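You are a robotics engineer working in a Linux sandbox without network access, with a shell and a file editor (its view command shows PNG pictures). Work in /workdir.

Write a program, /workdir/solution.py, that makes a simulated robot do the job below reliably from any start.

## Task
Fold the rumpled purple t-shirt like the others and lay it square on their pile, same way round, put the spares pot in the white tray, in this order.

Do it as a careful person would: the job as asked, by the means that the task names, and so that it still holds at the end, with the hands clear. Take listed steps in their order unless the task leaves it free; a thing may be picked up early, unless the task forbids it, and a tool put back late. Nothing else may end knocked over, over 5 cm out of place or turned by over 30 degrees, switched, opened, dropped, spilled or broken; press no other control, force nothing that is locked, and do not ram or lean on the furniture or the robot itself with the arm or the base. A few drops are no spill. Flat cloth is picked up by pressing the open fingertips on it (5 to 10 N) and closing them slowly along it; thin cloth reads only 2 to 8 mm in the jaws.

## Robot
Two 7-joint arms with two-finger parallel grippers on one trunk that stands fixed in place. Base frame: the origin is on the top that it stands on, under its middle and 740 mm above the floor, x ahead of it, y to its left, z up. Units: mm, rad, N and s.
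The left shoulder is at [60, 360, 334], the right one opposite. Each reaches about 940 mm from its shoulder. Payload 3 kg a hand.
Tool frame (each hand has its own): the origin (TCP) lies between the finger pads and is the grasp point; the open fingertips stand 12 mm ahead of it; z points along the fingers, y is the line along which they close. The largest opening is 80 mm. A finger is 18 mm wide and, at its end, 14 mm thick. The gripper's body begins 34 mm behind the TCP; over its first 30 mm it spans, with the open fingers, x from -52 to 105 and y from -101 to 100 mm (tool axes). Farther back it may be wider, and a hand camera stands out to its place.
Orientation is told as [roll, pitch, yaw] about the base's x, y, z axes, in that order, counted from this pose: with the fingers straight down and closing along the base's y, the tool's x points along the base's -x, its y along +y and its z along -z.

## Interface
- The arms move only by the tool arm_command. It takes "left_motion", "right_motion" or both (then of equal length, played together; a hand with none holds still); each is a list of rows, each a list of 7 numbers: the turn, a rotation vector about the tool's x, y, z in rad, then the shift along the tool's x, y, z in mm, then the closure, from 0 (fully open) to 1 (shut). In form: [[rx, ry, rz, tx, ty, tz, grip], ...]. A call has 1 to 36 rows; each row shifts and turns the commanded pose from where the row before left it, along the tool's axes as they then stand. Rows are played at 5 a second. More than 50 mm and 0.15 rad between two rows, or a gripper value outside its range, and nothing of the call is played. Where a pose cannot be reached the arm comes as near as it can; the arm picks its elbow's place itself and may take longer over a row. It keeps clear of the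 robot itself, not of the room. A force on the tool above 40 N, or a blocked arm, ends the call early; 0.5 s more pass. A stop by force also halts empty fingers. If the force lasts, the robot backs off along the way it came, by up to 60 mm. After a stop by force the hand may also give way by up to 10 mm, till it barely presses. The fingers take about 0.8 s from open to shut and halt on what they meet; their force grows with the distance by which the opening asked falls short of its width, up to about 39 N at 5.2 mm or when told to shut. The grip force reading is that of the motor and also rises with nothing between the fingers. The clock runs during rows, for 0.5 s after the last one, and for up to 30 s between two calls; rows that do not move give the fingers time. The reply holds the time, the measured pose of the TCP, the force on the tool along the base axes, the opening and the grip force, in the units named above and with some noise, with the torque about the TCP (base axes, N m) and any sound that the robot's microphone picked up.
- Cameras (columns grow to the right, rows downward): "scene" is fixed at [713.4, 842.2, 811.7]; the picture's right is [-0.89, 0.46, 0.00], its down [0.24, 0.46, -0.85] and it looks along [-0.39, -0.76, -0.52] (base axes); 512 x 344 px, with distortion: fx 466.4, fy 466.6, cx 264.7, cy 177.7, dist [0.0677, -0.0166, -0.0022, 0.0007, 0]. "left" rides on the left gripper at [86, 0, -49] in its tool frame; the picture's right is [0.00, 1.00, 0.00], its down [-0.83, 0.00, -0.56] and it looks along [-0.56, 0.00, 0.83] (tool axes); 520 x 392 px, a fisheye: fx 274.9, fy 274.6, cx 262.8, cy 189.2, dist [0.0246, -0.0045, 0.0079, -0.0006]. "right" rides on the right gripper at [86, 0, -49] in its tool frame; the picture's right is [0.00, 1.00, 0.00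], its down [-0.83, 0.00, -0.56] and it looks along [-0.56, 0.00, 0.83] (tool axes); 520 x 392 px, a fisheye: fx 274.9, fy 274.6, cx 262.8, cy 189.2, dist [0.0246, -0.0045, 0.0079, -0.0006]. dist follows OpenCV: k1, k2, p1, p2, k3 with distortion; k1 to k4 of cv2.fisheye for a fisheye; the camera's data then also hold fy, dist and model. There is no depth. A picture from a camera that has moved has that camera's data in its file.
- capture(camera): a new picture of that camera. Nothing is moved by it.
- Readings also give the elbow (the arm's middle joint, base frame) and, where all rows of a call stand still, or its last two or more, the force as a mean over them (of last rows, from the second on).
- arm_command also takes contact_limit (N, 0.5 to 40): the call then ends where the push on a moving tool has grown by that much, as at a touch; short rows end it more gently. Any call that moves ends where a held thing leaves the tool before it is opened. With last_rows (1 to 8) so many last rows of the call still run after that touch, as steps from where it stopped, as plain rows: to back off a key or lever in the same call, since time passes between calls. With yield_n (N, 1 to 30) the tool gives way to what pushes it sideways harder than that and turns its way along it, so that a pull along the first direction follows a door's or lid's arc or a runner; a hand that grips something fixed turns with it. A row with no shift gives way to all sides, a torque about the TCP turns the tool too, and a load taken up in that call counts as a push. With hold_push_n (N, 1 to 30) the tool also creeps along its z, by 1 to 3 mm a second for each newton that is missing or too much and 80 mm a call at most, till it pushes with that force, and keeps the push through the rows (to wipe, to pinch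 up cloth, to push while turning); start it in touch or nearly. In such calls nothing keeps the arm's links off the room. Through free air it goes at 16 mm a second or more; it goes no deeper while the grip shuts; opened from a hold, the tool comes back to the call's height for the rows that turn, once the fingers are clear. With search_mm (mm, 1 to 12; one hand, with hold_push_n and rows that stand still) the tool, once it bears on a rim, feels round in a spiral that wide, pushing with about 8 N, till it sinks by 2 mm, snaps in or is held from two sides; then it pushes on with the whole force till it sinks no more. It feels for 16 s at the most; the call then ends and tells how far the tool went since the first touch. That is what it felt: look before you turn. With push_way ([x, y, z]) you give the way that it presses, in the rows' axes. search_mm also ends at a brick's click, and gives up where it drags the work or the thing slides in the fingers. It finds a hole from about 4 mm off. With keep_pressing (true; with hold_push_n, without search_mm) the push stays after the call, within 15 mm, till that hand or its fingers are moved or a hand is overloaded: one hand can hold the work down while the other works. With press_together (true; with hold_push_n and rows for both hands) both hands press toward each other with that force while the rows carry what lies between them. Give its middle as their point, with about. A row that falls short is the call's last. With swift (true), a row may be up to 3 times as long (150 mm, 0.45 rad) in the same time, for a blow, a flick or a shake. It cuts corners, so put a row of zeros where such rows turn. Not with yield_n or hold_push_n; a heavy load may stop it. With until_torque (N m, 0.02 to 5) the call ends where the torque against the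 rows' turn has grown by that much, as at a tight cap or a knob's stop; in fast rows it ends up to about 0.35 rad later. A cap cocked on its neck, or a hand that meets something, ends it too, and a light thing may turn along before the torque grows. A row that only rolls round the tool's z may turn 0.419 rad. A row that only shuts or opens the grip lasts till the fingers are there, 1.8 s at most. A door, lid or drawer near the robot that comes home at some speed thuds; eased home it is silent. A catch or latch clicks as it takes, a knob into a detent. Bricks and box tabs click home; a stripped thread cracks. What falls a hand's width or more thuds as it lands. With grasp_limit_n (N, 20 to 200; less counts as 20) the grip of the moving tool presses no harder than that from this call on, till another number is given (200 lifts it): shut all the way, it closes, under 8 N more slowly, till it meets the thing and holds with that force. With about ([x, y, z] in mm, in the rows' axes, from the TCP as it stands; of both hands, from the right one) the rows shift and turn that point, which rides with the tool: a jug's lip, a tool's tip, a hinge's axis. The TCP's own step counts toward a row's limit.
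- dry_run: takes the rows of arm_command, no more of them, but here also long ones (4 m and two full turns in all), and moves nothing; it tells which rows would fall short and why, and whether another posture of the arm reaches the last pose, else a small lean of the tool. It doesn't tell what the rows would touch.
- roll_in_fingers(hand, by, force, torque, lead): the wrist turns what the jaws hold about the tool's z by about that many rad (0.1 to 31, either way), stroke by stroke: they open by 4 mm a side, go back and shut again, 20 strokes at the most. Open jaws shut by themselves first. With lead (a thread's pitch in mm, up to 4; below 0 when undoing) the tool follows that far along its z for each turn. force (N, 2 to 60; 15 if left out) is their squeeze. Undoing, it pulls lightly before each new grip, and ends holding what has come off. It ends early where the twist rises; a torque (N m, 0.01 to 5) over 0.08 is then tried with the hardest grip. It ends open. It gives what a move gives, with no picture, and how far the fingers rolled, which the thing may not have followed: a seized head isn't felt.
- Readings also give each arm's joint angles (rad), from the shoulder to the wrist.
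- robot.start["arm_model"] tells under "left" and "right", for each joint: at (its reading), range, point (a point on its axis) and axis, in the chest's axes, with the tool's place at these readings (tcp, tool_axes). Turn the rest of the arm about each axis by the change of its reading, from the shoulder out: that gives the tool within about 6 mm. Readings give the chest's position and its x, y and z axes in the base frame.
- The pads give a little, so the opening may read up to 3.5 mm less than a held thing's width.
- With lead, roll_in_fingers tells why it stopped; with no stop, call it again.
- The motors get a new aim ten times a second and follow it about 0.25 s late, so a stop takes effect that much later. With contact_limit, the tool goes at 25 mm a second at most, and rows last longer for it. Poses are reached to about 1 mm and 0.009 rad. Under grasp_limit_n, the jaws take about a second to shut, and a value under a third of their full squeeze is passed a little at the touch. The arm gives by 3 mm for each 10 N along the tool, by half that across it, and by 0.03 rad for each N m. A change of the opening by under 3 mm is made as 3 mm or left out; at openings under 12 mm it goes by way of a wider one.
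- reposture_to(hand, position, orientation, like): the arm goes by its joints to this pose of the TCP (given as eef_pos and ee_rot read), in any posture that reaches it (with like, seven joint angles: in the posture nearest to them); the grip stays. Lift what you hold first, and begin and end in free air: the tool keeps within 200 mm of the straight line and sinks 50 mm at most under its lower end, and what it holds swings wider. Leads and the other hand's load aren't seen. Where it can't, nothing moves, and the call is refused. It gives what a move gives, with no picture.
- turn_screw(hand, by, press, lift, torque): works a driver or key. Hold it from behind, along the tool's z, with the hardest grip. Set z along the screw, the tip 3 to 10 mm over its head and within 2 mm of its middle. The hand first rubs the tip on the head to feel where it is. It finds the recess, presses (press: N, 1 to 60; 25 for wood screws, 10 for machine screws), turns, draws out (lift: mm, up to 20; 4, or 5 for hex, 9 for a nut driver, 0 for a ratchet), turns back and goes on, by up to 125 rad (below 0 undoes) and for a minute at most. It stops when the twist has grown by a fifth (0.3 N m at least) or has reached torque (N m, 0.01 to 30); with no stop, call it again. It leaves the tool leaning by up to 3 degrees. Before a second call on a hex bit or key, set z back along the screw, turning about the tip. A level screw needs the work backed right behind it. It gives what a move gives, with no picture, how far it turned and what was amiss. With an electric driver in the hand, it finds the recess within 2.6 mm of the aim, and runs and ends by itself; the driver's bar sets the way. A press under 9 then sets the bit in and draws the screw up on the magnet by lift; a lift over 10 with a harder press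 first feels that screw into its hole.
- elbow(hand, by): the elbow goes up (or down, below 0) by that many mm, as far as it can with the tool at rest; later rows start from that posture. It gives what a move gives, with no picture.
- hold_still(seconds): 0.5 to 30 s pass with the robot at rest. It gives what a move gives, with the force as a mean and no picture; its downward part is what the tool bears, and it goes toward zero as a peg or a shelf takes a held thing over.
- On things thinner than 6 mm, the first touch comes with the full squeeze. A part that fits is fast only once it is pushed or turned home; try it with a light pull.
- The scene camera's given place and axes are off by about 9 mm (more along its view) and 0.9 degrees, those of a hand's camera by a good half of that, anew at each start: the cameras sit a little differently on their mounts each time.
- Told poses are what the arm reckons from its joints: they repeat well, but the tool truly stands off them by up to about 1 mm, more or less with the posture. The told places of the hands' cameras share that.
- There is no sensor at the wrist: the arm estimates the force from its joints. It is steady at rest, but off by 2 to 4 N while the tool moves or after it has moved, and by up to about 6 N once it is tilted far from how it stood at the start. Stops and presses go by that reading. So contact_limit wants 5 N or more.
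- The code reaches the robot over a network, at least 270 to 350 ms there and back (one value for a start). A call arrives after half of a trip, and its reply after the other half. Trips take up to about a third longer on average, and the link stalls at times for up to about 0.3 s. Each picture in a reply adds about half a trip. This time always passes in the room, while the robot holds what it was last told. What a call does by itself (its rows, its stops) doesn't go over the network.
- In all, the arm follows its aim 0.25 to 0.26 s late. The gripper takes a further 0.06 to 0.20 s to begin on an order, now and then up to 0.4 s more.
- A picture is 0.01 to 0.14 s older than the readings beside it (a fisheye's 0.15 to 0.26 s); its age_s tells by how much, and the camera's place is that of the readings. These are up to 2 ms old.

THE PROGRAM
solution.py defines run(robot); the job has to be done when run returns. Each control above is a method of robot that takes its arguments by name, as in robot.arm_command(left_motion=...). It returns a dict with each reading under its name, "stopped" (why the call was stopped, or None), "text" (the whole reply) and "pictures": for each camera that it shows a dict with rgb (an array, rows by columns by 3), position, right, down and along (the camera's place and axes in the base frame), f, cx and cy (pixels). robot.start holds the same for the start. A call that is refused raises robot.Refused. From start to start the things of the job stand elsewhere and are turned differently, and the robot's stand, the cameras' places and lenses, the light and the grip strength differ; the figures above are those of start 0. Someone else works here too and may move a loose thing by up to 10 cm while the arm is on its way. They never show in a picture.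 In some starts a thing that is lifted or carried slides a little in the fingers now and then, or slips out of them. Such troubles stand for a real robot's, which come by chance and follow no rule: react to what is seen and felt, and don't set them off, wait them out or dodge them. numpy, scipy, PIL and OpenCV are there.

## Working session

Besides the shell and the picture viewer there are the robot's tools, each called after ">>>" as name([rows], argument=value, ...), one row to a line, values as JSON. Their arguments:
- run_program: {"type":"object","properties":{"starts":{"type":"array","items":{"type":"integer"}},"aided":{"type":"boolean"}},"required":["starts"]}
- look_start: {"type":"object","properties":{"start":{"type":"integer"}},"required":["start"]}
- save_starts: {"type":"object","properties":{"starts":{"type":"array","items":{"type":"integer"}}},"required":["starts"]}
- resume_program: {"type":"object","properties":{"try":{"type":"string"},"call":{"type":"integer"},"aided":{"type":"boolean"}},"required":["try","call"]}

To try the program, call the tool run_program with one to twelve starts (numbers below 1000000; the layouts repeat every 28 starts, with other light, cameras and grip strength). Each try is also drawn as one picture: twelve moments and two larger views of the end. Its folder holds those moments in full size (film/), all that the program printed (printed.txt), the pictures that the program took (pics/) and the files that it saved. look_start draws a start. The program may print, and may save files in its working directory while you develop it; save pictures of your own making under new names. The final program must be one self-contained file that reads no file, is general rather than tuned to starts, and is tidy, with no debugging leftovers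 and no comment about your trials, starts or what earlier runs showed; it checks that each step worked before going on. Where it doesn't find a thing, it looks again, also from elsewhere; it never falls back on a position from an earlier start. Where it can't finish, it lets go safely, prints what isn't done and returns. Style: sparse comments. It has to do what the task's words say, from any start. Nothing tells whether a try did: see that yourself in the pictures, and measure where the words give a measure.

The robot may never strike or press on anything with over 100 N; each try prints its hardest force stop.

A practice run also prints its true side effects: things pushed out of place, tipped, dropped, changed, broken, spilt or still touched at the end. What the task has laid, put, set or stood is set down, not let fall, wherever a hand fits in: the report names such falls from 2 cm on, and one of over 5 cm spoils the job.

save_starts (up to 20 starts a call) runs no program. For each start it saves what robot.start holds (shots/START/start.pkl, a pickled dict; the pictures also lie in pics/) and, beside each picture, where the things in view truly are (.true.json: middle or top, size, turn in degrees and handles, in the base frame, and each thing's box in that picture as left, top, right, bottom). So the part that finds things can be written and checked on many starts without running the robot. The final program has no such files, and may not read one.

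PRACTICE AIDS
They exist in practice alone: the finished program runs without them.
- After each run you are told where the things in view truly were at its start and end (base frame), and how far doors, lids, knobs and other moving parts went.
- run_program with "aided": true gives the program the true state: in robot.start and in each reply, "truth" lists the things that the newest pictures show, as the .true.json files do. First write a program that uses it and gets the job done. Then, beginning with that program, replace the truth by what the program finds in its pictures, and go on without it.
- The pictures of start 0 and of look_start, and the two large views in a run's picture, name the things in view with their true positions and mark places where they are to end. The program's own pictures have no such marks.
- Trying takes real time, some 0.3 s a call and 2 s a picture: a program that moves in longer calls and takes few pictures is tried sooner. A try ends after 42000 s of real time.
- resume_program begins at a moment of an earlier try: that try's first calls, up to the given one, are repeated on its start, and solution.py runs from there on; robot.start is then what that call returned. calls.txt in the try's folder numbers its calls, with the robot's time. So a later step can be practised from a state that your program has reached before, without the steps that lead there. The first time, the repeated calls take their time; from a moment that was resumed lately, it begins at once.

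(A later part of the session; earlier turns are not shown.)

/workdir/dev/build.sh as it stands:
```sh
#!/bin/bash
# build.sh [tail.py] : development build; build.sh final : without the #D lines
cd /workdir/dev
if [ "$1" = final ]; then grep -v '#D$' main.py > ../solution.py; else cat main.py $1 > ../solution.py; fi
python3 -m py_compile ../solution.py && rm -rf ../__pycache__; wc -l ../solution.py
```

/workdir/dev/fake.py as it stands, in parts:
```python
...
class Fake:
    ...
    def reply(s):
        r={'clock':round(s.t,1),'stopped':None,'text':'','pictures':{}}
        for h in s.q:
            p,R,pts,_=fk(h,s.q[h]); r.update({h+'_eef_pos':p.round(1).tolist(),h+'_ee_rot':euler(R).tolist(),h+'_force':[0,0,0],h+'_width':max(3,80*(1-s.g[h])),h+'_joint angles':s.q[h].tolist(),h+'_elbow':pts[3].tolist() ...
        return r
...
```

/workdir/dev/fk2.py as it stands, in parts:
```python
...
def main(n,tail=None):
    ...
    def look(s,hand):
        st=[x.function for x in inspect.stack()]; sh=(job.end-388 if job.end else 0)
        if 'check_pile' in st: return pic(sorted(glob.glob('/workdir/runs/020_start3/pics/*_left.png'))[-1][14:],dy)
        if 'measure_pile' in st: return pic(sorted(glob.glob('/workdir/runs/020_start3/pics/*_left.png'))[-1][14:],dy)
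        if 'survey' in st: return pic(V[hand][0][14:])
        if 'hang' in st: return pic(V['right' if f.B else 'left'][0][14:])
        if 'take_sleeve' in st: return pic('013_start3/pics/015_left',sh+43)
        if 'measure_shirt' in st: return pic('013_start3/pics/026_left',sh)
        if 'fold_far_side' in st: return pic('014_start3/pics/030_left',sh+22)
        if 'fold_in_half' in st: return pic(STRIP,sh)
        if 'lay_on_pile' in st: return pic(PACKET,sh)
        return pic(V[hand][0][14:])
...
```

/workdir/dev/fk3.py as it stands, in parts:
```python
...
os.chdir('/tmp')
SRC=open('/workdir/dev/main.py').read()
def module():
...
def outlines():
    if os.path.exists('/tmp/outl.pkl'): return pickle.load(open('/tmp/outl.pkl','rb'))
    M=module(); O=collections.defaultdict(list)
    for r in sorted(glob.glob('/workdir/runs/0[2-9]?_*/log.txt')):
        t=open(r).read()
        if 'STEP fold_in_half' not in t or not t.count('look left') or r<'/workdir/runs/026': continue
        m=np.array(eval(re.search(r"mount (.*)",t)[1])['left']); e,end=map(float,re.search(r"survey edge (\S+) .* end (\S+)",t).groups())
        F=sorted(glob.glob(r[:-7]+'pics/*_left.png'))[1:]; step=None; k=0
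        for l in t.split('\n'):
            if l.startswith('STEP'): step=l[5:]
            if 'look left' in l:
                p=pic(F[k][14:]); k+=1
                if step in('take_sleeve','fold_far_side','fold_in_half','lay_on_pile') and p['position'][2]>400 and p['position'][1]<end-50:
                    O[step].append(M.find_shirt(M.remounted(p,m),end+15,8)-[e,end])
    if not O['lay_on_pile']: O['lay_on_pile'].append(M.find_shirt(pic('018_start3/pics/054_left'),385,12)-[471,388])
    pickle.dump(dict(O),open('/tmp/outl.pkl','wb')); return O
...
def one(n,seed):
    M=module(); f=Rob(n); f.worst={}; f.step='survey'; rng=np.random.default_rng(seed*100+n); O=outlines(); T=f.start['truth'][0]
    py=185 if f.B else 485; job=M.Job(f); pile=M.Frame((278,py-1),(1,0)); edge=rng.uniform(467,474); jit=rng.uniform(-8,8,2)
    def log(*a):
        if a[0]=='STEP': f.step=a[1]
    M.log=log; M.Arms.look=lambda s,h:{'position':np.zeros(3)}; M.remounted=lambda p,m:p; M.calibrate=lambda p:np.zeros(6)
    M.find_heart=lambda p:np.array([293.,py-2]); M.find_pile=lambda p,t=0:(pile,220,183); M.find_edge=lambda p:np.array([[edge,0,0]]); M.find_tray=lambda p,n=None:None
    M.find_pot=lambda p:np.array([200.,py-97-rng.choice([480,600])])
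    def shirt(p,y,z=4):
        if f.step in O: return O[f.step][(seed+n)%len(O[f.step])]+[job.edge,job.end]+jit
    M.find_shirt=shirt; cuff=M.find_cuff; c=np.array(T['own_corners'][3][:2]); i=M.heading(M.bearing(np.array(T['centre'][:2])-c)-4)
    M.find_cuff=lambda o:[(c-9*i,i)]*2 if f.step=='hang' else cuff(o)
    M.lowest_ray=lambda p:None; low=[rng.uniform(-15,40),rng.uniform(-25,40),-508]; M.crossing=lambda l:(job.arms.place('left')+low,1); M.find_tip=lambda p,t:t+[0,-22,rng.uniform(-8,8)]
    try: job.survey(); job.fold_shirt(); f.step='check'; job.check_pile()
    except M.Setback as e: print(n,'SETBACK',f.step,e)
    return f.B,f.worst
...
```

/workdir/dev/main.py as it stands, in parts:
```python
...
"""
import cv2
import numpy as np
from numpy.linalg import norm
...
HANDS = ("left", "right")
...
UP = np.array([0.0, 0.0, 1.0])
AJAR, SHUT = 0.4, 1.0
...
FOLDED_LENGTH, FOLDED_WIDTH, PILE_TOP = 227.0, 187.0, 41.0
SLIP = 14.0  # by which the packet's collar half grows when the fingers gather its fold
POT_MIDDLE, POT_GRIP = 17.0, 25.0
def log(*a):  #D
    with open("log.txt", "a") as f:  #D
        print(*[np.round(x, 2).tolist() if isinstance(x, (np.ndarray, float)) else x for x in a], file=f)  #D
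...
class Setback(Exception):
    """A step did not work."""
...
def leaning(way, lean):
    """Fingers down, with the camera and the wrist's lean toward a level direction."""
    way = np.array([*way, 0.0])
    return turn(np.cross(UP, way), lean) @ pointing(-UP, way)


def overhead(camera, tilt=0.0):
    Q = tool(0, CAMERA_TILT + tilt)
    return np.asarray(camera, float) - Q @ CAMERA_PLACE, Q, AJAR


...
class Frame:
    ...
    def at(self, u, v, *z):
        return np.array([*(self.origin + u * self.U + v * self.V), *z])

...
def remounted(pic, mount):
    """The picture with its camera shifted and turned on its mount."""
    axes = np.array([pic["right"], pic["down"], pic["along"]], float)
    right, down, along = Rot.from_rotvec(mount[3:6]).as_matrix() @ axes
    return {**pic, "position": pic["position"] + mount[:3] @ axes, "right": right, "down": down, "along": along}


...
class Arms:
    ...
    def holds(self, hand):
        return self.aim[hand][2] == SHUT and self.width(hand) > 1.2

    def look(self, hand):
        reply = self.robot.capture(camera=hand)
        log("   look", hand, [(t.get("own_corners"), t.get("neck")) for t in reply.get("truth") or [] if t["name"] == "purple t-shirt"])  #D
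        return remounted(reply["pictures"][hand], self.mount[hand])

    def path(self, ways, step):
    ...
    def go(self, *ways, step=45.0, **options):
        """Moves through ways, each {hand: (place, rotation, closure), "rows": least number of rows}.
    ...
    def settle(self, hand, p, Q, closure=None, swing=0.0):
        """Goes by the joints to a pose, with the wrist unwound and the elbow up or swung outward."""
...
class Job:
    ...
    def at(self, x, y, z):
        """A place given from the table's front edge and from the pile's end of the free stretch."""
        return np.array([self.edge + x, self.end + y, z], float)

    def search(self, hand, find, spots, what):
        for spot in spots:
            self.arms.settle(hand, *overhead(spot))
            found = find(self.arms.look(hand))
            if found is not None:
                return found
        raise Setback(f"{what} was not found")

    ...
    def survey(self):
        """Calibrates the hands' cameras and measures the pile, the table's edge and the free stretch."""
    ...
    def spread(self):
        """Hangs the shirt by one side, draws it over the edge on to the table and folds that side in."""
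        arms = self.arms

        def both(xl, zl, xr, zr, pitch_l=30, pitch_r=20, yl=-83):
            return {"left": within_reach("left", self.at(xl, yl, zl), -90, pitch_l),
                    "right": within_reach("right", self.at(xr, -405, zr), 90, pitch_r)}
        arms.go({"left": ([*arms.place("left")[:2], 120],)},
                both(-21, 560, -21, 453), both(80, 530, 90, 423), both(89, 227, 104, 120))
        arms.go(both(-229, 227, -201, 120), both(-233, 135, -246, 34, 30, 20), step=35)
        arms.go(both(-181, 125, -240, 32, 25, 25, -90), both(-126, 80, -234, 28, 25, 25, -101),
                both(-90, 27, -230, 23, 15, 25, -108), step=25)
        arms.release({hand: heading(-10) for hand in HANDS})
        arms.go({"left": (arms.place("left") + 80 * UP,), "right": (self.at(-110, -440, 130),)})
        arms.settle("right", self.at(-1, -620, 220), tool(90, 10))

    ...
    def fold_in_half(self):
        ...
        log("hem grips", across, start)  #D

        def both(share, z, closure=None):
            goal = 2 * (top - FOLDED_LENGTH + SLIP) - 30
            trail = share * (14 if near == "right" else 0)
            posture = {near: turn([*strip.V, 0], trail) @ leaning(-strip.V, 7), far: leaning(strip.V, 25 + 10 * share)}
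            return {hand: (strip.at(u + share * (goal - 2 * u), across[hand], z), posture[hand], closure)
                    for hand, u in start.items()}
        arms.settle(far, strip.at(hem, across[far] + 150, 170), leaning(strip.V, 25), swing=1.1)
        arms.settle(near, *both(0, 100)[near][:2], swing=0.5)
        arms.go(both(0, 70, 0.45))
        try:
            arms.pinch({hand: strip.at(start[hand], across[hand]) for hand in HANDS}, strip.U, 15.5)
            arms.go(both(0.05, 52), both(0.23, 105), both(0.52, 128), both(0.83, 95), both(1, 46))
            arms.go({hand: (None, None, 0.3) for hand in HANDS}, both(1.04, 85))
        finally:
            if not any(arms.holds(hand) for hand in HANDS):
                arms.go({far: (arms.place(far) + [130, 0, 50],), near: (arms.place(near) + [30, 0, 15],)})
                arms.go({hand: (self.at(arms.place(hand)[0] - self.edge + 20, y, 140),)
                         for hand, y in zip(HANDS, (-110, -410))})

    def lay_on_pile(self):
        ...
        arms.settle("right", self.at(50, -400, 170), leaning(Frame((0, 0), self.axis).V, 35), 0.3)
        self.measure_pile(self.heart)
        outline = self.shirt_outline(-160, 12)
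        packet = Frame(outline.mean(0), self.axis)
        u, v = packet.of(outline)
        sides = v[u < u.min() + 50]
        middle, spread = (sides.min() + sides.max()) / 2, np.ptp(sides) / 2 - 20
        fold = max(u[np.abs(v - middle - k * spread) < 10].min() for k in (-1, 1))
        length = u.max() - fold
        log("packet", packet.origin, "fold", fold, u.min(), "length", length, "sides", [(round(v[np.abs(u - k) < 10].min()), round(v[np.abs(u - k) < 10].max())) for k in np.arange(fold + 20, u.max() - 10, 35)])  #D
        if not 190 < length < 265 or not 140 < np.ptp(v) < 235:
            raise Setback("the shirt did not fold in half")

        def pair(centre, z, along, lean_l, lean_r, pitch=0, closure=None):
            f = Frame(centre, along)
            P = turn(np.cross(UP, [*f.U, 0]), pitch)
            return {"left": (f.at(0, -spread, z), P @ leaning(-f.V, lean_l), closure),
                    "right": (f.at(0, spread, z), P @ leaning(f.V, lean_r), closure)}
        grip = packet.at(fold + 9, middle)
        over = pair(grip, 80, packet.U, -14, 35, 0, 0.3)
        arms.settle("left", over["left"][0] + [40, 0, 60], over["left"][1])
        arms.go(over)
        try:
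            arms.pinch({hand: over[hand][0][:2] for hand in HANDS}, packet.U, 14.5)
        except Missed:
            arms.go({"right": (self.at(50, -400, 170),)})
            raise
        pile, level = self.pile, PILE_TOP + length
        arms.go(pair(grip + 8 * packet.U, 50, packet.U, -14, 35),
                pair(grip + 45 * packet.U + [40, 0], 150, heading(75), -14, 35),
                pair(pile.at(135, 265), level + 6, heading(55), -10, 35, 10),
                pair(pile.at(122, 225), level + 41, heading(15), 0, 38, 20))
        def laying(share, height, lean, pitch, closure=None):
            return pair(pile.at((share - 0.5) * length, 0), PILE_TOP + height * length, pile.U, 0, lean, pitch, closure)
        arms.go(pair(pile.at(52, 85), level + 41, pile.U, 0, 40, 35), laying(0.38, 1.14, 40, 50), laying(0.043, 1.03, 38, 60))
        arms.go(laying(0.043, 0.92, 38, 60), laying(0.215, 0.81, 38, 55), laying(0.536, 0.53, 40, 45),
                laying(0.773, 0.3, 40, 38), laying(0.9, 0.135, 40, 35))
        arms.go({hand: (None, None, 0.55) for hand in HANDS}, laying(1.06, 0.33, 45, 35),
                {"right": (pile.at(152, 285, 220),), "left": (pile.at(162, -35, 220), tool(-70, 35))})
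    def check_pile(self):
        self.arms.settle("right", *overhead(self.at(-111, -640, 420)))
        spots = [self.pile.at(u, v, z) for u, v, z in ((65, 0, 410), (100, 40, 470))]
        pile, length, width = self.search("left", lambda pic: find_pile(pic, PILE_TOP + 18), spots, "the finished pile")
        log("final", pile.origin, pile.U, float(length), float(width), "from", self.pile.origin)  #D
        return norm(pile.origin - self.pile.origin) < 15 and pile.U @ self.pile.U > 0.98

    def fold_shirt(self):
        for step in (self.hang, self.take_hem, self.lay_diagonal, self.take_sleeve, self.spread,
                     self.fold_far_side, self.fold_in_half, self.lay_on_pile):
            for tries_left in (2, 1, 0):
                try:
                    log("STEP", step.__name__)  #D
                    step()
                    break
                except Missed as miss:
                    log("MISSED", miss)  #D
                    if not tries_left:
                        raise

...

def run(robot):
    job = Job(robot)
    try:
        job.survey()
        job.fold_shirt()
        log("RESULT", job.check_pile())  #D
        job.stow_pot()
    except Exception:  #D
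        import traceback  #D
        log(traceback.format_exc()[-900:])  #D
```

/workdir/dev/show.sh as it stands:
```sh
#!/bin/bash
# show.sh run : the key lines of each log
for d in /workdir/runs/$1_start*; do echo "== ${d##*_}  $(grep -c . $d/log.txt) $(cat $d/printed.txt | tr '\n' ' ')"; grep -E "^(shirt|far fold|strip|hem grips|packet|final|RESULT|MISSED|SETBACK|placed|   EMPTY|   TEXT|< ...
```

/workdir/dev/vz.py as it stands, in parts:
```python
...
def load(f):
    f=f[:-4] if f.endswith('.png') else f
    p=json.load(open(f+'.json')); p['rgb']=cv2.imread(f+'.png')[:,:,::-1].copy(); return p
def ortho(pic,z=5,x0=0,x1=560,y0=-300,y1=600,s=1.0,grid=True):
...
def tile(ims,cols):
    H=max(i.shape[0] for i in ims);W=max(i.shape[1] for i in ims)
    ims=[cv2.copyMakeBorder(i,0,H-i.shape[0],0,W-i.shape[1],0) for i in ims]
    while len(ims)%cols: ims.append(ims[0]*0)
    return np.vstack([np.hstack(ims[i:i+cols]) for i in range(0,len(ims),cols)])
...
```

```bash
cd /workdir/dev; python3 - <<'E'
s=open('main.py').read()
def rep(a,b):
    global s
    assert s.count(a)==1,(s.count(a),a); s=s.replace(a,b)
rep("""        arms.settle(far, strip.at(hem, across[far] + 150, 170), leaning(strip.V, 25), swing=1.1)
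        arms.settle(near, *both(0, 100)[near][:2], swing=0.5)
""","""        for hand in ("right", "left"):
            place, Q, _ = both(0, 110)[hand]
            if hand == far:
                arms.settle(hand, place + [140, -20, 60], Q, swing=1.0)
            else:
                arms.settle(hand, place, Q, swing=0.5 * (hand == "left"))
""")
rep("both(0.83, 95), both(1, 46))\n            arms.go({hand: (None, None, 0.3) for hand in HANDS}, both(1.04, 85))","both(0.83, 95), both(1, 48))\n            arms.go({hand: (None, None, 0.45) for hand in HANDS}, both(1.03, 90))")
rep("SLIP = 14.0","SLIP = 20.0")
rep("both(-90, 27, -230, 23, 15, 25, -108)","both(-99, 27, -238, 23, 15, 25, -108)")
rep("both(-181, 125, -240, 32, 25, 25, -90), both(-126, 80, -234, 28, 25, 25, -101)","both(-185, 125, -243, 32, 25, 25, -90), both(-133, 80, -240, 28, 25, 25, -101)")
rep("        length = u.max() - fold\n","        length = u.max() - fold + SLIP\n")
rep("packet.U, 14.5)","packet.U, 16.5)")
rep("""            return pair(pile.at((share - 0.5) * length, 0), PILE_TOP + height * length, pile.U, 0, lean, pitch, closure)
        arms.go(pair(pile.at(52, 85), level + 41, pile.U, 0, 40, 35), laying(0.38, 1.14, 40, 50), laying(0.043, 1.03, 38, 60))
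        arms.go(laying(0.043, 0.92, 38, 60), laying(0.215, 0.81, 38, 55), laying(0.536, 0.53, 40, 45),
                laying(0.773, 0.3, 40, 38), laying(0.9, 0.135, 40, 35))
""","""            centre = pile.at((share - 0.5) * length, 8 * min(height, 1))
            return pair(centre, PILE_TOP + height * length, pile.U, 3, lean, pitch, closure)
        arms.go(pair(pile.at(52, 85), level + 35, pile.U, 0, 40, 35), laying(0.38, 1.11, 42, 50), laying(0.09, 1.02, 42, 60))
        arms.go(laying(0.09, 0.88, 42, 60), laying(0.26, 0.76, 42, 55), laying(0.56, 0.5, 43, 45),
                laying(0.78, 0.29, 43, 38), laying(0.9, 0.135, 43, 35))
""")
rep("""        log("   look", hand, [(t.get("own_corners"), t.get("neck")) for t in reply.get("truth") or [] if t["name"] == "purple t-shirt"])  #D""",
"""        log("   look", hand, [(t.get("own_corners"), t.get("neck"), t.get("size"), t.get("centre")) for t in reply.get("truth") or [] if t["name"] == "purple t-shirt"])  #D""")
open('main.py','w').write(s)
E
python3 fk3.py; python3 -c "
import json;print([t for t in json.load(open('/workdir/shots/3/pics/000_scene.true.json'))['things'] if 'shirt' in t['name']])"
```

```text
A survey r:back=-26(s3 c1) r:side=8(s12 c2)
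A lay_diagonal l:back=9(s3 c17)
A take_sleeve arms:B-J2=55(s8 c21)
A spread l:back=15(s20 c23)
A fold_far_side l:table:cam=-6(s25 c34)
A fold_in_half arms:S2-B=16(s3 c46) r:j7=4(s2 c43)
A lay_on_pile arms:S1-h4=15(s17 c58)
B hang arms:B-S1=-2(s24 c10)
B lay_diagonal arms:box-B=37(s24 c18)
B take_sleeve arms:h0-B=22(s24 c19)
B spread arms:B-B=54(s19 c22)
B fold_far_side l:pile:h0=5(s7 c34) r:j4=4(s4 c36)
B fold_in_half arms:B-S1=-8(s24 c41)
B lay_on_pile arms:B-B=38(s24 c58)
[{'name': 'purple t-shirt', 'centre': [279.0, 13.0, 22.0], 'corners': [[386.0, -18.0, 15.0], [316.0, 101.0, 16.0], [169.0, 30.0, 11.0], [280.0, -116.0, 5.0]], 'top_z': 65.0, 'own_corners': [[334.0, 13.0, 3.0], [273.0, 9.0, 2.0], [275.0, 83.0, 1.0], [270.0, -110.0, 2.0]], 'lies_open': 0.22, 'neck': [222.0, 0.0, 2.0], 'box': [162, 197, 270, 295]}]
```

```bash
cd /workdir/dev; python3 - <<'E'
s=open('main.py').read()
def rep(a,b):
    global s
    assert s.count(a)==1,(s.count(a),a); s=s.replace(a,b)
rep('t.get("size"), t.get("centre"))','t.get("corners"), t.get("top_z"))')
rep("import cv2\n","from contextlib import suppress\n\nimport cv2\n")
rep("""        return norm(pile.origin - self.pile.origin) < 15 and pile.U @ self.pile.U > 0.98
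""","""        size = np.array([length - FOLDED_LENGTH, width - FOLDED_WIDTH])
        if norm(pile.origin - self.pile.origin) > 20 or pile.U @ self.pile.U < 0.98 or np.abs(size).max() > 25:
            raise Setback("it does not lie square on the pile")
""")
rep("self.fold_far_side, self.fold_in_half, self.lay_on_pile):","self.fold_far_side, self.fold_in_half, self.lay_on_pile, self.check_pile):")
s=s[:s.index("\n\ndef run(robot):")]+'''
    def let_go(self):
        """Lowers what is held, opens the fingers and takes the hands up and apart."""
        arms = self.arms
        high = {hand: arms.place(hand) for hand in HANDS if arms.holds(hand) and arms.place(hand)[2] > 120}
        with suppress(Setback):
            arms.go({hand: ([min(x, self.edge - 120), y, 120],) for hand, (x, y, _) in high.items()}, contact_limit=12)
        for hand in sorted(HANDS, key=lambda hand: -arms.place(hand)[0]):
            p, Q, _ = arms.aim[hand]
            with suppress(Setback):
                arms.go({hand: (p + 10 * UP, None, AJAR)}, {hand: (p - 70 * Q[:, 2] + 50 * UP,)})
            with suppress(Setback):
                arms.settle(hand, *overhead(self.at(-90, 40 if hand == "left" else -640, 450)))


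def run(robot):
    job = Job(robot)
    try:
        job.survey()
    except Setback as setback:
        print(f"Not done: neither the shirt nor the pot, because {setback}.")
        return
    for task, name in ((job.fold_shirt, "folding the shirt on to the pile"), (job.stow_pot, "stowing the pot")):
        try:
            task()
            log("RESULT done", name)  #D
        except Setback as setback:
            log("RESULT FAILED", name, setback)  #D
            print(f"Not done: {name}, because {setback}.")
            job.let_go()
'''
open('main.py','w').write(s)
s=open('fk3.py').read()
s=s.replace("job.fold_shirt(); f.step='check'; job.check_pile()","job.fold_shirt()")
open('fk3.py','w').write(s)
E
python3 fk3.py 3 4; ./build.sh
```

```text
A survey r:back=-26(s3 c1) r:side=12(s3 c2)
A lay_diagonal l:back=8(s3 c17)
A fold_far_side l:table:cam=5(s3 c34)
A fold_in_half arms:S2-B=14(s3 c46)
A lay_on_pile arms:S1-h4=22(s3 c58)
B hang arms:B-S1=49(s4 c10)
B lay_diagonal arms:box-B=41(s4 c18)
B take_sleeve arms:h0-B=25(s4 c19)
B fold_far_side r:j4=4(s4 c36)
B fold_in_half arms:B-S1=7(s4 c41)
B lay_on_pile arms:B-B=42(s4 c58)
1002 ../solution.py
```

>>> run_program(starts=[24,4,21,3,14,27], aided=true)

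```text
start 24: the program crashed; ended at 134 s after 54 calls; force stops 0; side effects: none; picture: runs/029_start24/film.png
truly, at the start (base frame, mm): purple t-shirt middle [278.0, -185.0, 22.0], its own corners (two of the hem, then the upper outer ends) [[334.0, -183.0, 3.0], [272.0, -189.0, 2.0], [272.0, -115.0, 1.0], [274.0, -308.0, 2.0]], the middle of its top edge [222.0, -199.0, 2.0], 22% lying open; spares pot middle [211.0, -659.0, 17.0], turned 98.0 degrees; order tray top [289.0, -513.0, 4.0], turned 70.0 degrees; white tray middle [289.0, -513.0, 11.0], turned 70.0 degrees
truly, at the end (base frame, mm): purple t-shirt middle [328.0, -143.0, 8.0], its own corners (two of the hem, then the upper outer ends) [[349.0, -352.0, 22.0], [261.0, -364.0, 13.0], [397.0, -32.0, 8.0], [296.0, -35.0, 21.0]], the middle of its top edge [359.0, 41.0, 2.0], 51% lying open; spares pot middle [211.0, -659.0, 17.0], turned 98.0 degrees; order tray top [289.0, -513.0, 4.0], turned 70.0 degrees; white tray middle [289.0, -513.0, 11.0], turned 70.0 degrees; folded purple t-shirt middle [275.0, 185.0, 31.0], turned 91.0 degrees; folded purple t-shirt middle [265.0, 181.0, 10.0], turned 89.0 degrees
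Not done: folding the shirt on to the pile, because a move ended early (out of reach).
Traceback (most recent call last):
  File "solution.py", line 997, in run
    task()
    ~~~~^^
  File "solution.py", line 883, in fold_shirt
    step()
    ~~~~^^
  File "solution.py", line 775, in fold_far_side
    arms.go({"left": (self.at(-31, -88, 220), pointing(last, spin=170), AJAR),
    ~~~~~~~^^^^^^^^^^^^^^^^^^^^^^^^^^^^^^^^^^^^^^^^^^^^^^^^^^^^^^^^^^^^^^^^^^^
  File "solution.py", line 506, in go
    raise Blocked(f"a move ended early ({ended})")
<run_path>.Blocked: a move ended early (out of reach)

During handling of the above exception, another exception occurred:

Traceback (most recent call last):
  File "solution.py", line 1002, in run
    job.let_go()
    ~~~~~~~~~~^^
  File "solution.py", line 979, in let_go
    arms.go({hand: ([min(x, self.edge - 120), y, 120],) for hand, (x, y, _) in high.items()}, contact_limit=12)
    ~~~~~~~^^^^^^^^^^^^^^^^^^^^^^^^^^^^^^^^^^^^^^^^^^^^^^^^^^^^^^^^^^^^^^^^^^^^^^^^^^^^^^^^^^^^^^^^^^^^^^^^^^^^
  File "solution.py", line 492, in go
    self.reply = self.robot.arm_command(**motions, **options)
                 ~~~~~~~~~~~~~~~~~~~~~~^^^^^^^^^^^^^^^^^^^^^^
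Refused: give rows for one hand, or as many for the one as for the other

start 4: the program crashed; ended at 149 s after 59 calls; force stops 0; side effects: none; picture: runs/029_start4/film.png
truly, at the start (base frame, mm): purple t-shirt middle [252.0, -136.0, 22.0], its own corners (two of the hem, then the upper outer ends) [[303.0, -112.0, 3.0], [248.0, -142.0, 2.0], [219.0, -74.0, 1.0], [297.0, -250.0, 2.0]], the middle of its top edge [207.0, -171.0, 2.0], 22% lying open; spares pot middle [251.0, -412.0, 17.0], turned -67.0 degrees; order tray top [132.0, -645.0, 4.0], turned 135.0 degrees; white tray middle [132.0, -645.0, 11.0], turned 135.0 degrees
truly, at the end (base frame, mm): purple t-shirt middle [316.0, -127.0, 8.0], its own corners (two of the hem, then the upper outer ends) [[326.0, -338.0, 36.0], [249.0, -341.0, 17.0], [389.0, -26.0, 7.0], [298.0, -13.0, 18.0]], the middle of its top edge [336.0, 66.0, 2.0], 51% lying open; spares pot middle [251.0, -412.0, 17.0], turned -67.0 degrees; order tray top [132.0, -645.0, 4.0], turned 135.0 degrees
Not done: folding the shirt on to the pile, because a pose is out of reach (it found no way there; nothing moved).
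Traceback (most recent call last):
  File "solution.py", line 997, in run
    task()
    ~~~~^^
  File "solution.py", line 883, in fold_shirt
    step()
    ~~~~^^
  File "solution.py", line 811, in fold_in_half
    arms.settle(hand, place, Q, swing=0.5 * (hand == "left"))
    ~~~~~~~~~~~^^^^^^^^^^^^^^^^^^^^^^^^^^^^^^^^^^^^^^^^^^^^^^
  File "solution.py", line 525, in settle
    raise Setback(f"a pose is out of reach ({refusal})") from None
<run_path>.Setback: a pose is out of reach (it found no way there; nothing moved)

During handling of the above exception, another exception occurred:

Traceback (most recent call last):
  File "solution.py", line 1002, in run
    job.let_go()
    ~~~~~~~~~~^^
  File "solution.py", line 979, in let_go
    arms.go({hand: ([min(x, self.edge - 120), y, 120],) for hand, (x, y, _) in high.items()}, contact_limit=12)
    ~~~~~~~^^^^^^^^^^^^^^^^^^^^^^^^^^^^^^^^^^^^^^^^^^^^^^^^^^^^^^^^^^^^^^^^^^^^^^^^^^^^^^^^^^^^^^^^^^^^^^^^^^^^
  File "solution.py", line 492, in go
    self.reply = self.robot.arm_command(**motions, **options)
                 ~~~~~~~~~~~~~~~~~~~~~~^^^^^^^^^^^^^^^^^^^^^^
Refused: give rows for one hand, or as many for the one as for the other

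start 21: the program ran to its end; ended at 257 s after 108 calls; force stops 0; side effects: none; picture: runs/029_start21/film.png
truly, at the start (base frame, mm): purple t-shirt middle [277.0, 157.0, 22.0], its own corners (two of the hem, then the upper outer ends) [[322.0, 189.0, 3.0], [274.0, 150.0, 2.0], [233.0, 211.0, 1.0], [343.0, 53.0, 2.0]], the middle of its top edge [239.0, 113.0, 2.0], 22% lying open; spares pot middle [104.0, -213.0, 17.0], turned 63.0 degrees; order tray top [321.0, -135.0, 4.0], turned 125.0 degrees; white tray middle [321.0, -135.0, 11.0], turned 125.0 degrees
truly, at the end (base frame, mm): purple t-shirt middle [297.0, 475.0, 56.0], its own corners (two of the hem, then the upper outer ends) [[200.0, 408.0, 46.0], [193.0, 519.0, 51.0], [243.0, 453.0, 63.0], [257.0, 512.0, 59.0]], the middle of its top edge [185.0, 455.0, 43.0], 28% lying open; spares pot middle [322.0, -142.0, 21.0], turned 12.0 degrees; order tray top [321.0, -135.0, 4.0], turned 125.0 degrees; white tray middle [321.0, -135.0, 11.0], turned 125.0 degrees; folded purple t-shirt middle [275.0, 485.0, 31.0], turned 91.0 degrees; folded purple t-shirt middle [265.0, 481.0, 10.0], turned 89.0 degrees

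start 3: the program ran to its end; ended at 278 s after 108 calls; force stops 0; side effects: none; picture: runs/029_start3/film.png
truly, at the start (base frame, mm): purple t-shirt middle [279.0, 13.0, 22.0], its own corners (two of the hem, then the upper outer ends) [[334.0, 13.0, 3.0], [273.0, 9.0, 2.0], [275.0, 83.0, 1.0], [270.0, -110.0, 2.0]], the middle of its top edge [222.0, 0.0, 2.0], 22% lying open; spares pot middle [64.0, -194.0, 17.0], turned -101.0 degrees; order tray top [256.0, -355.0, 4.0], turned 148.0 degrees; white tray middle [256.0, -355.0, 11.0], turned 148.0 degrees
truly, at the end (base frame, mm): purple t-shirt middle [294.0, 478.0, 58.0], its own corners (two of the hem, then the upper outer ends) [[203.0, 420.0, 43.0], [203.0, 513.0, 49.0], [233.0, 442.0, 60.0], [250.0, 520.0, 56.0]], the middle of its top edge [179.0, 469.0, 43.0], 26% lying open; spares pot middle [254.0, -356.0, 21.0], turned 179.0 degrees; order tray top [256.0, -355.0, 4.0], turned 148.0 degrees; white tray middle [256.0, -355.0, 11.0], turned 148.0 degrees; folded purple t-shirt middle [275.0, 485.0, 31.0], turned 91.0 degrees

start 14: the program crashed; ended at 129 s after 54 calls; force stops 0; side effects: none; picture: runs/029_start14/film.png
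truly, at the start (base frame, mm): purple t-shirt middle [300.0, -230.0, 22.0], its own corners (two of the hem, then the upper outer ends) [[355.0, -222.0, 3.0], [295.0, -234.0, 2.0], [286.0, -161.0, 1.0], [310.0, -352.0, 2.0]], the middle of its top edge [246.0, -251.0, 2.0], 22% lying open; spares pot middle [153.0, -620.0, 17.0], turned 41.0 degrees; order tray top [336.0, -552.0, 4.0], turned 117.0 degrees; white tray middle [336.0, -552.0, 11.0], turned 117.0 degrees
truly, at the end (base frame, mm): purple t-shirt middle [330.0, -135.0, 8.0], its own corners (two of the hem, then the upper outer ends) [[348.0, -346.0, 13.0], [268.0, -356.0, 10.0], [393.0, -25.0, 9.0], [292.0, -26.0, 17.0]], the middle of its top edge [363.0, 47.0, 2.0], 51% lying open; spares pot middle [153.0, -620.0, 17.0], turned 41.0 degrees; order tray top [336.0, -552.0, 4.0], turned 117.0 degrees; folded purple t-shirt middle [275.0, 185.0, 31.0], turned 91.0 degrees; folded purple t-shirt middle [265.0, 181.0, 10.0], turned 89.0 degrees; white tray middle [336.0, -552.0, 11.0], turned 117.0 degrees
Not done: folding the shirt on to the pile, because a move ended early (out of reach).
Traceback (most recent call last):
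  File "solution.py", line 997, in run
    task()
    ~~~~^^
  File "solution.py", line 883, in fold_shirt
    step()
    ~~~~^^
  File "solution.py", line 775, in fold_far_side
    arms.go({"left": (self.at(-31, -88, 220), pointing(last, spin=170), AJAR),
    ~~~~~~~^^^^^^^^^^^^^^^^^^^^^^^^^^^^^^^^^^^^^^^^^^^^^^^^^^^^^^^^^^^^^^^^^^^
  File "solution.py", line 506, in go
    raise Blocked(f"a move ended early ({ended})")
<run_path>.Blocked: a move ended early (out of reach)

During handling of the above exception, another exception occurred:

Traceback (most recent call last):
  File "solution.py", line 1002, in run
    job.let_go()
    ~~~~~~~~~~^^
  File "solution.py", line 979, in let_go
    arms.go({hand: ([min(x, self.edge - 120), y, 120],) for hand, (x, y, _) in high.items()}, contact_limit=12)
    ~~~~~~~^^^^^^^^^^^^^^^^^^^^^^^^^^^^^^^^^^^^^^^^^^^^^^^^^^^^^^^^^^^^^^^^^^^^^^^^^^^^^^^^^^^^^^^^^^^^^^^^^^^^
  File "solution.py", line 492, in go
    self.reply = self.robot.arm_command(**motions, **options)
                 ~~~~~~~~~~~~~~~~~~~~~~^^^^^^^^^^^^^^^^^^^^^^
Refused: give rows for one hand, or as many for the one as for the other

start 27: the program crashed; ended at 172 s after 64 calls; force stops 0; side effects: none; picture: runs/029_start27/film.png
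truly, at the start (base frame, mm): purple t-shirt middle [306.0, 72.0, 22.0], its own corners (two of the hem, then the upper outer ends) [[361.0, 72.0, 3.0], [300.0, 68.0, 2.0], [302.0, 142.0, 1.0], [297.0, -51.0, 2.0]], the middle of its top edge [249.0, 59.0, 2.0], 22% lying open; spares pot middle [245.0, -368.0, 17.0], turned -82.0 degrees; order tray top [205.0, -147.0, 4.0], turned 155.0 degrees; white tray middle [205.0, -147.0, 11.0], turned 155.0 degrees
truly, at the end (base frame, mm): purple t-shirt middle [336.0, 274.0, 13.0], its own corners (two of the hem, then the upper outer ends) [[422.0, 381.0, 2.0], [318.0, 386.0, 34.0], [387.0, 286.0, 5.0], [292.0, 306.0, 10.0]], the middle of its top edge [355.0, 369.0, 2.0], 26% lying open; spares pot middle [245.0, -368.0, 17.0], turned -82.0 degrees; order tray top [205.0, -147.0, 4.0], turned 155.0 degrees; folded purple t-shirt middle [275.0, 485.0, 31.0], turned 91.0 degrees; folded purple t-shirt middle [265.0, 481.0, 10.0], turned 89.0 degrees
Not done: folding the shirt on to the pile, because a move ended early (out of reach).
Traceback (most recent call last):
  File "solution.py", line 997, in run
    task()
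    ~~~~^^
  File "solution.py", line 883, in fold_shirt
    step()
    ~~~~^^
  File "solution.py", line 819, in fold_in_half
    arms.go({far: (arms.place(far) + [130, 0, 50],), near: (arms.place(near) + [30, 0, 15],)})
    ~~~~~~~^^^^^^^^^^^^^^^^^^^^^^^^^^^^^^^^^^^^^^^^^^^^^^^^^^^^^^^^^^^^^^^^^^^^^^^^^^^^^^^^^^^
  File "solution.py", line 506, in go
    raise Blocked(f"a move ended early ({ended})")
<run_path>.Blocked: a move ended early (out of reach)

During handling of the above exception, another exception occurred:

Traceback (most recent call last):
  File "solution.py", line 1002, in run
    job.let_go()
    ~~~~~~~~~~^^
  File "solution.py", line 979, in let_go
    arms.go({hand: ([min(x, self.edge - 120), y, 120],) for hand, (x, y, _) in high.items()}, contact_limit=12)
    ~~~~~~~^^^^^^^^^^^^^^^^^^^^^^^^^^^^^^^^^^^^^^^^^^^^^^^^^^^^^^^^^^^^^^^^^^^^^^^^^^^^^^^^^^^^^^^^^^^^^^^^^^^^
  File "solution.py", line 492, in go
    self.reply = self.robot.arm_command(**motions, **options)
                 ~~~~~~~~~~~~~~~~~~~~~~^^^^^^^^^^^^^^^^^^^^^^
Refused: give rows for one hand, or as many for the one as for the other
```

```bash
cd /workdir; W=330 dev/show.sh 029 | grep -v -E "Traceback|File|\^\^|~~"| cut -c1-330 | sed -e 's/Not done.*//' ; for s in 24 14; do echo == $s; grep -E "^  [lr] " runs/029_start$s/log.txt | tail -7 | cut -c1-170; done; for s in 4 27; do echo == $s; awk '/STEP fold_in_half/{p=1} /STEP lay_on_pile/{p=0} p' runs/029_start$s/log.txt | grep -E "^  [lr] " | cut -c1-170; done
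```

```text
shirt neck [370.2, 65.7] hem [426.0, -389.0] diag 458.1 axis 78.1 near v [-93, -95, -93, -88, -91, -101, -107]
far fold 86.0 release -104.9 -35.1
   TEXT out of reach ['right hand out of reach, approached as far as the arm can: row 1 (row 1: joint 4 at its end (1 is at the shoulder); short by 19.0 mm and 0.0 rad)']
RESULT FAILED folding the shirt on to the pile a move ended early (out of reach)
== start21  176 
shirt neck [373.3, 368.1] hem [424.0, -76.0] diag 447.0 axis 77.7 near v [-100, -95, -92, -87, -88, -101, -102]
far fold 86.0 release -96.3 -42.0
strip [305.7, 2.3] 80.9 hem -40.9 -60.6 top 370.8 sides [(-100, 100), (-95, 97), (-92, 97), (-87, 93), (-85, 94), (-94, 96), (-97, 96)]
hem grips {'right': (-72.6), 'left': (79.0)} {'left': (-28.0), 'right': (-44.3)}
packet [347.5, 275.5] fold -99.6 -108.8 length 224.9 sides [(-91, 92), (-90, 94), (-93, 95), (-97, 96), (-96, 99)]
final [288.5, 473.4] [1.0, 0.0] 220.2 205.3 from [279.3, 484.3]
RESULT done folding the shirt on to the pile
   TEXT stopped in row 6 (right hand): the force on the tool changed by as much as was asked; the commanded pose now lies on the row's line, as far along as the tool got ["stopped in row 6 (right hand): the force on the tool changed by as much as was asked; the commanded pose now lies on the row's line, as far along as the tool 
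placed at [322.5, -141.6, 30.7]
RESULT done stowing the pot
shirt neck [364.3, 55.3] hem [414.0, -397.0] diag 455.1 axis 77.4 near v [-81, -89, -86, -84, -85, -93, -95]
far fold 92.2 release -96.7 -21.1
   TEXT out of reach ["right hand out of reach, approached as far as the arm can: row 4 (row 4: the arm would meet the robot's body; short by 11.0 mm and 0.0 rad)"]
   TEXT out of reach ["right hand out of reach, approached as far as the arm can: row 1 (row 1: the arm would meet the robot's body; short by 17.0 mm and 0.0 rad)"]
RESULT FAILED folding the shirt on to the pile a move ended early (out of reach)
shirt neck [352.0, 371.6] hem [424.0, -69.0] diag 446.5 axis 80.4 near v [-102, -97, -94, -86, -82, -90, -90]
far fold 94.9 release -101.7 -26.2
strip [296.5, -5.9] 81.3 hem -36.9 -59.7 top 383.5 sides [(-95, 92), (-93, 97), (-93, 95), (-88, 93), (-85, 92), (-92, 94), (-93, 93)]
hem grips {'right': (-67.5), 'left': (73.5)} {'left': (-22.0), 'right': (-35.7)}
   TEXT out of reach ['left hand out of reach, approached as far as the arm can: row 1 (row 1: the arm would meet the other arm; short by 13.0 mm and 0.0 rad)']
RESULT FAILED folding the shirt on to the pile a move ended early (out of reach)
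== start3  177 
shirt neck [358.3, 345.2] hem [407.0, -89.0] diag 436.9 axis 77.5 near v [-91, -89, -84, -77, -82, -94, -93]
far fold 91.8 release -101.4 -35.5
strip [288.1, -16.5] 79.0 hem -39.5 -59.9 top 370.0 sides [(-91, 91), (-89, 89), (-85, 90), (-78, 91), (-84, 92), (-95, 95), (-92, 95)]
hem grips {'right': (-64.1), 'left': (70.1)} {'left': (-33.0), 'right': (-39.8)}
packet [341.9, 250.1] fold -97.7 -101.2 length 223.3 sides [(-84, 89), (-88, 87), (-96, 89), (-100, 91), (-100, 91)]
final [286.1, 472.2] [1.0, -0.0] 220.0 200.4 from [278.6, 483.0]
RESULT done folding the shirt on to the pile
   TEXT stopped in row 6 (right hand): the force on the tool changed by as much as was asked; the commanded pose now lies on the row's line, as far along as the tool got ["stopped in row 6 (right hand): the force on the tool changed by as much as was asked; the commanded pose now lies on the row's line, as far along as the tool 
placed at [253.9, -356.3, 28.7]
RESULT done stowing the pot
shirt neck [337.1, 73.8] hem [400.0, -376.0] diag 454.2 axis 79.1 near v [-69, -77, -77, -75, -74, -82, -86]
far fold 103.8 release -101.7 -7.4
strip [288.7, -290.8] 80.5 hem -55.7 -59.8 top 368.2 sides [(-75, 74), (-87, 87), (-90, 89), (-90, 88), (-87, 89), (-94, 94), (-96, 94)]
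hem grips {'left': (-59.8), 'right': (65.7)} {'left': (-42.6), 'right': (-27.1)}
RESULT FAILED folding the shirt on to the pile a pose is out of reach (it found no way there; nothing moved)
== 24
  r n=10 t=120.8 [409.3, -382.7, 15.0] off [0.07, -1.1, 2.7] w 2.9 F [-1.1, 0.2, 6.4] q [-0.2, 0.3, 0.0, 2.8, -0.5, 0.0, -1.3]
  l n=34 t=128.6 [322.8, -34.7, 80.9] off [0.03, -0.28, -1.1] w 2.9 F [0.4, 0.9, 0.5] q [-0.1, 0.5, 0.7, 2.5, 1.6, 0.7, -3.5]
  r n=34 t=128.6 [353.1, -347.8, 26.1] off [0.37, -1.11, 0.1] w 2.9 F [-0.4, 2.4, 4.0] q [0.1, 0.2, -0.2, 3.0, -0.6, -0.1, -1.1]
  l n=3 t=130.4 [338.0, 7.8, 103.1] off [-0.3, -0.39, 0.05] w 39.8 F [1.9, -0.1, -0.9] q [-0.1, 0.4, 0.7, 2.5, 1.5, 0.8, -3.4]
  r n=4 t=132.1 [332.5, -342.6, 52.7] off [3.2, -1.13, -11.3] w 39.8 F [0.4, 0.1, 1.7] q [-0.4, 0.1, 0.2, 3.0, -0.7, 0.0, -1.0]
  l n=7 t=133.2 [353.4, 4.6, 119.7] off [-87.6, 21.1, -100.3] w 39.8 F [-0.4, 1.3, -0.1] q [-0.2, 0.4, 0.7, 2.5, 1.5, 0.9, -3.3]
  r n=7 t=133.2 [336.1, -345.8, 56.2] off [-94.9, 82.7, -83.8] w 39.8 F [-0.3, 0.6, 1.3] q [-0.6, 0.1, 0.5, 3.0, -0.6, 0.1, -1.1]
== 14
  r n=10 t=115.8 [421.8, -373.6, 15.0] off [0.76, 0.06, 2.7] w 2.4 F [2.7, 2.3, 4.5] q [-0.2, 0.3, 0.1, 2.8, -0.5, 0.0, -1.2]
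  l n=34 t=123.6 [314.2, -30.6, 81.9] off [-0.15, -0.87, -0.1] w 2.4 F [-0.5, -0.2, 0.3] q [-0.1, 0.5, 0.7, 2.5, 1.7, 0.8, -3.5]
  r n=34 t=123.6 [364.2, -335.8, 26.0] off [0.48, 0.65, 0.0] w 2.4 F [1.2, 2.1, 1.2] q [0.3, 0.3, -0.3, 3.0, -0.5, -0.2, -1.1]
  l n=3 t=125.4 [329.5, 12.6, 102.9] off [-0.39, -0.27, -0.15] w 39.6 F [-0.5, -0.2, -0.5] q [-0.1, 0.4, 0.7, 2.6, 1.6, 0.9, -3.5]
  r n=4 t=127.1 [340.3, -330.8, 64.4] off [0.07, 0.74, 0.4] w 40.5 F [3.6, 1.4, 0.0] q [0.1, 0.1, -0.2, 3.0, -0.9, -0.0, -0.8]
  l n=7 t=128.3 [345.3, 8.1, 119.8] off [-96.7, 23.06, -100.2] w 39.6 F [-0.4, 0.6, -0.3] q [-0.2, 0.3, 0.7, 2.5, 1.5, 0.9, -3.3]
  r n=7 t=128.3 [341.9, -333.3, 65.2] off [-90.1, 93.66, -74.8] w 40.5 F [1.0, 2.6, -1.8] q [-0.0, 0.1, -0.1, 3.0, -0.9, -0.0, -0.8]
== 4
  l settle t=144.1 [402.9, -143.6, 340.9] q [0.8, 0.4, 0.0, 1.4, 0.4, 1.7, 0.8] dev 0.04 None
  r settle t=148.5 [488.9, -348.6, 169.6] q [-1.0, 0.2, 1.0, 2.3, -0.1, 1.1, -2.9] dev 0.02 None
== 27
  l settle t=143.5 [403.0, 160.2, 340.8] q [0.3, -0.1, 0.1, 2.2, 0.2, 1.7, 0.4] dev 0.06 None
  r settle t=147.6 [224.5, -31.1, 109.7] q [0.8, -0.0, 0.2, 2.8, -0.4, 0.3, 1.6] dev 0.26 None
  l settle t=152.3 [505.9, -59.3, 169.8] q [-0.1, 0.9, 1.0, 1.6, -0.4, 1.4, -2.3] dev 0.02 None
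  l n=4 t=154.5 [365.4, -38.9, 70.2] off [-0.49, -0.08, 0.2] w 43.5 F [0.5, 0.1, -0.9] q [-0.1, 0.8, 1.0, 2.1, -0.5, 1.0, -2.1]
  r n=4 t=154.5 [224.4, -30.9, 69.6] off [0.08, 0.14, -0.4] w 42.6 F [0.4, -0.5, 1.2] q [0.8, 0.1, 0.2, 2.8, -0.7, 0.2, 1.8]
  l n=9 t=163.2 [366.9, -40.1, 19.1] off [1.01, -1.28, 3.6] w 7.5 F [-0.1, 0.7, 10.2] q [-0.1, 0.9, 0.9, 2.1, -0.6, 0.9, -2.1]
  r n=9 t=163.2 [224.6, -30.8, 17.1] off [0.28, 0.24, 1.6] w 4.2 F [0.1, -0.1, 5.7] q [1.2, 0.4, -0.2, 2.7, -0.9, 0.0, 2.0]
  l n=11 t=167.0 [421.3, 324.4, 47.9] off [-0.17, 0.21, -0.1] w 6.6 F [1.0, -0.3, -0.2] q [-0.9, 0.7, 1.0, 2.4, -0.6, 1.2, -2.7]
  r n=11 t=167.0 [284.9, 358.1, 47.6] off [0.85, -1.03, -0.4] w 4.2 F [0.5, 0.8, 0.3] q [1.2, 0.9, 0.1, 1.5, -0.3, 0.5, 1.7]
  l n=2 t=168.9 [422.9, 334.8, 89.9] off [-0.24, -0.28, -0.1] w 44.4 F [0.2, 0.0, -0.5] q [-1.0, 0.6, 1.0, 2.4, -0.5, 1.2, -2.8]
  r n=2 t=168.9 [286.5, 369.8, 89.7] off [0.65, -1.03, -0.3] w 44.1 F [0.7, 1.6, 0.8] q [1.2, 0.9, 0.1, 1.5, -0.3, 0.6, 1.7]
  l n=4 t=171.2 [443.0, 334.6, 98.0] off [-110.14, -0.48, -42.0] w 44.4 F [0.5, 0.2, -0.5] q [-1.0, 0.6, 1.0, 2.3, -0.5, 1.3, -2.8]
  r n=4 t=171.2 [293.0, 370.4, 93.9] off [-22.85, -0.43, -11.1] w 44.1 F [-0.5, 0.3, -0.6] q [1.1, 0.9, 0.2, 1.5, -0.4, 0.6, 1.7]
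```

```bash
cd /workdir; cat > dev/fin.py <<'E'
"""fin.py run [starts]: strip, packet and finished pile of each try, from above and calibrated."""
import sys,glob,re,types,numpy as np,cv2
sys.path.insert(0,'/workdir/dev'); import vz
M=types.ModuleType('m'); exec(open('/workdir/dev/main.py').read(),M.__dict__); M.log=lambda *a:None
rows=[]
for d in sorted(glob.glob('/workdir/runs/%s_start*'%sys.argv[1])):
    n=d.split('start')[1]
    if sys.argv[2:] and n not in sys.argv[2:]: continue
    t=open(d+'/log.txt').read(); m=np.array(eval(re.search(r"mount (.*)",t)[1])['left']); py=185 if float(re.search(r"side (\S+)",t)[1])<200 else 485
    F=sorted(glob.glob(d+'/pics/*_left.png'))[1:]; step=None; k=0; P={}
    for l in t.split('\n'):
        if l.startswith('STEP'): step=l[5:]
        if 'look left' in l: P.setdefault(step,[]).append(F[k]); k+=1
    ims=[]
    for st,i,z,box in(('fold_in_half',0,8,(170,470,py-580,py-80)),('lay_on_pile',-1,14,(190,490,py-370,py-70)),('check_pile',0,55,(125,425,py-140,py+140))):
        if st in P:
            p=vz.load(P[st][i]); p={k:(np.array(v) if isinstance(v,list) else v) for k,v in p.items()}
            im=vz.ortho(M.remounted(p,m),z,*box,1.0,grid=False); im=np.clip((im/255.)**0.7*255,0,255).astype(np.uint8)
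            if st=='check_pile': cv2.rectangle(im,(140-94,275-114-125),(140+94,275+114-125),(0,255,0),1)
        else: im=np.zeros((300,box[3]-box[2],3),np.uint8)
        ims.append(im)
    r=np.hstack(ims); cv2.putText(r,n,(5,20),0,0.7,(0,0,255),2); rows.append(r)
cv2.imwrite('/tmp/m.png',vz.tile(rows,1 if len(rows)<4 else 2))
E
python3 dev/fin.py 029
```

```text
(no output)
```

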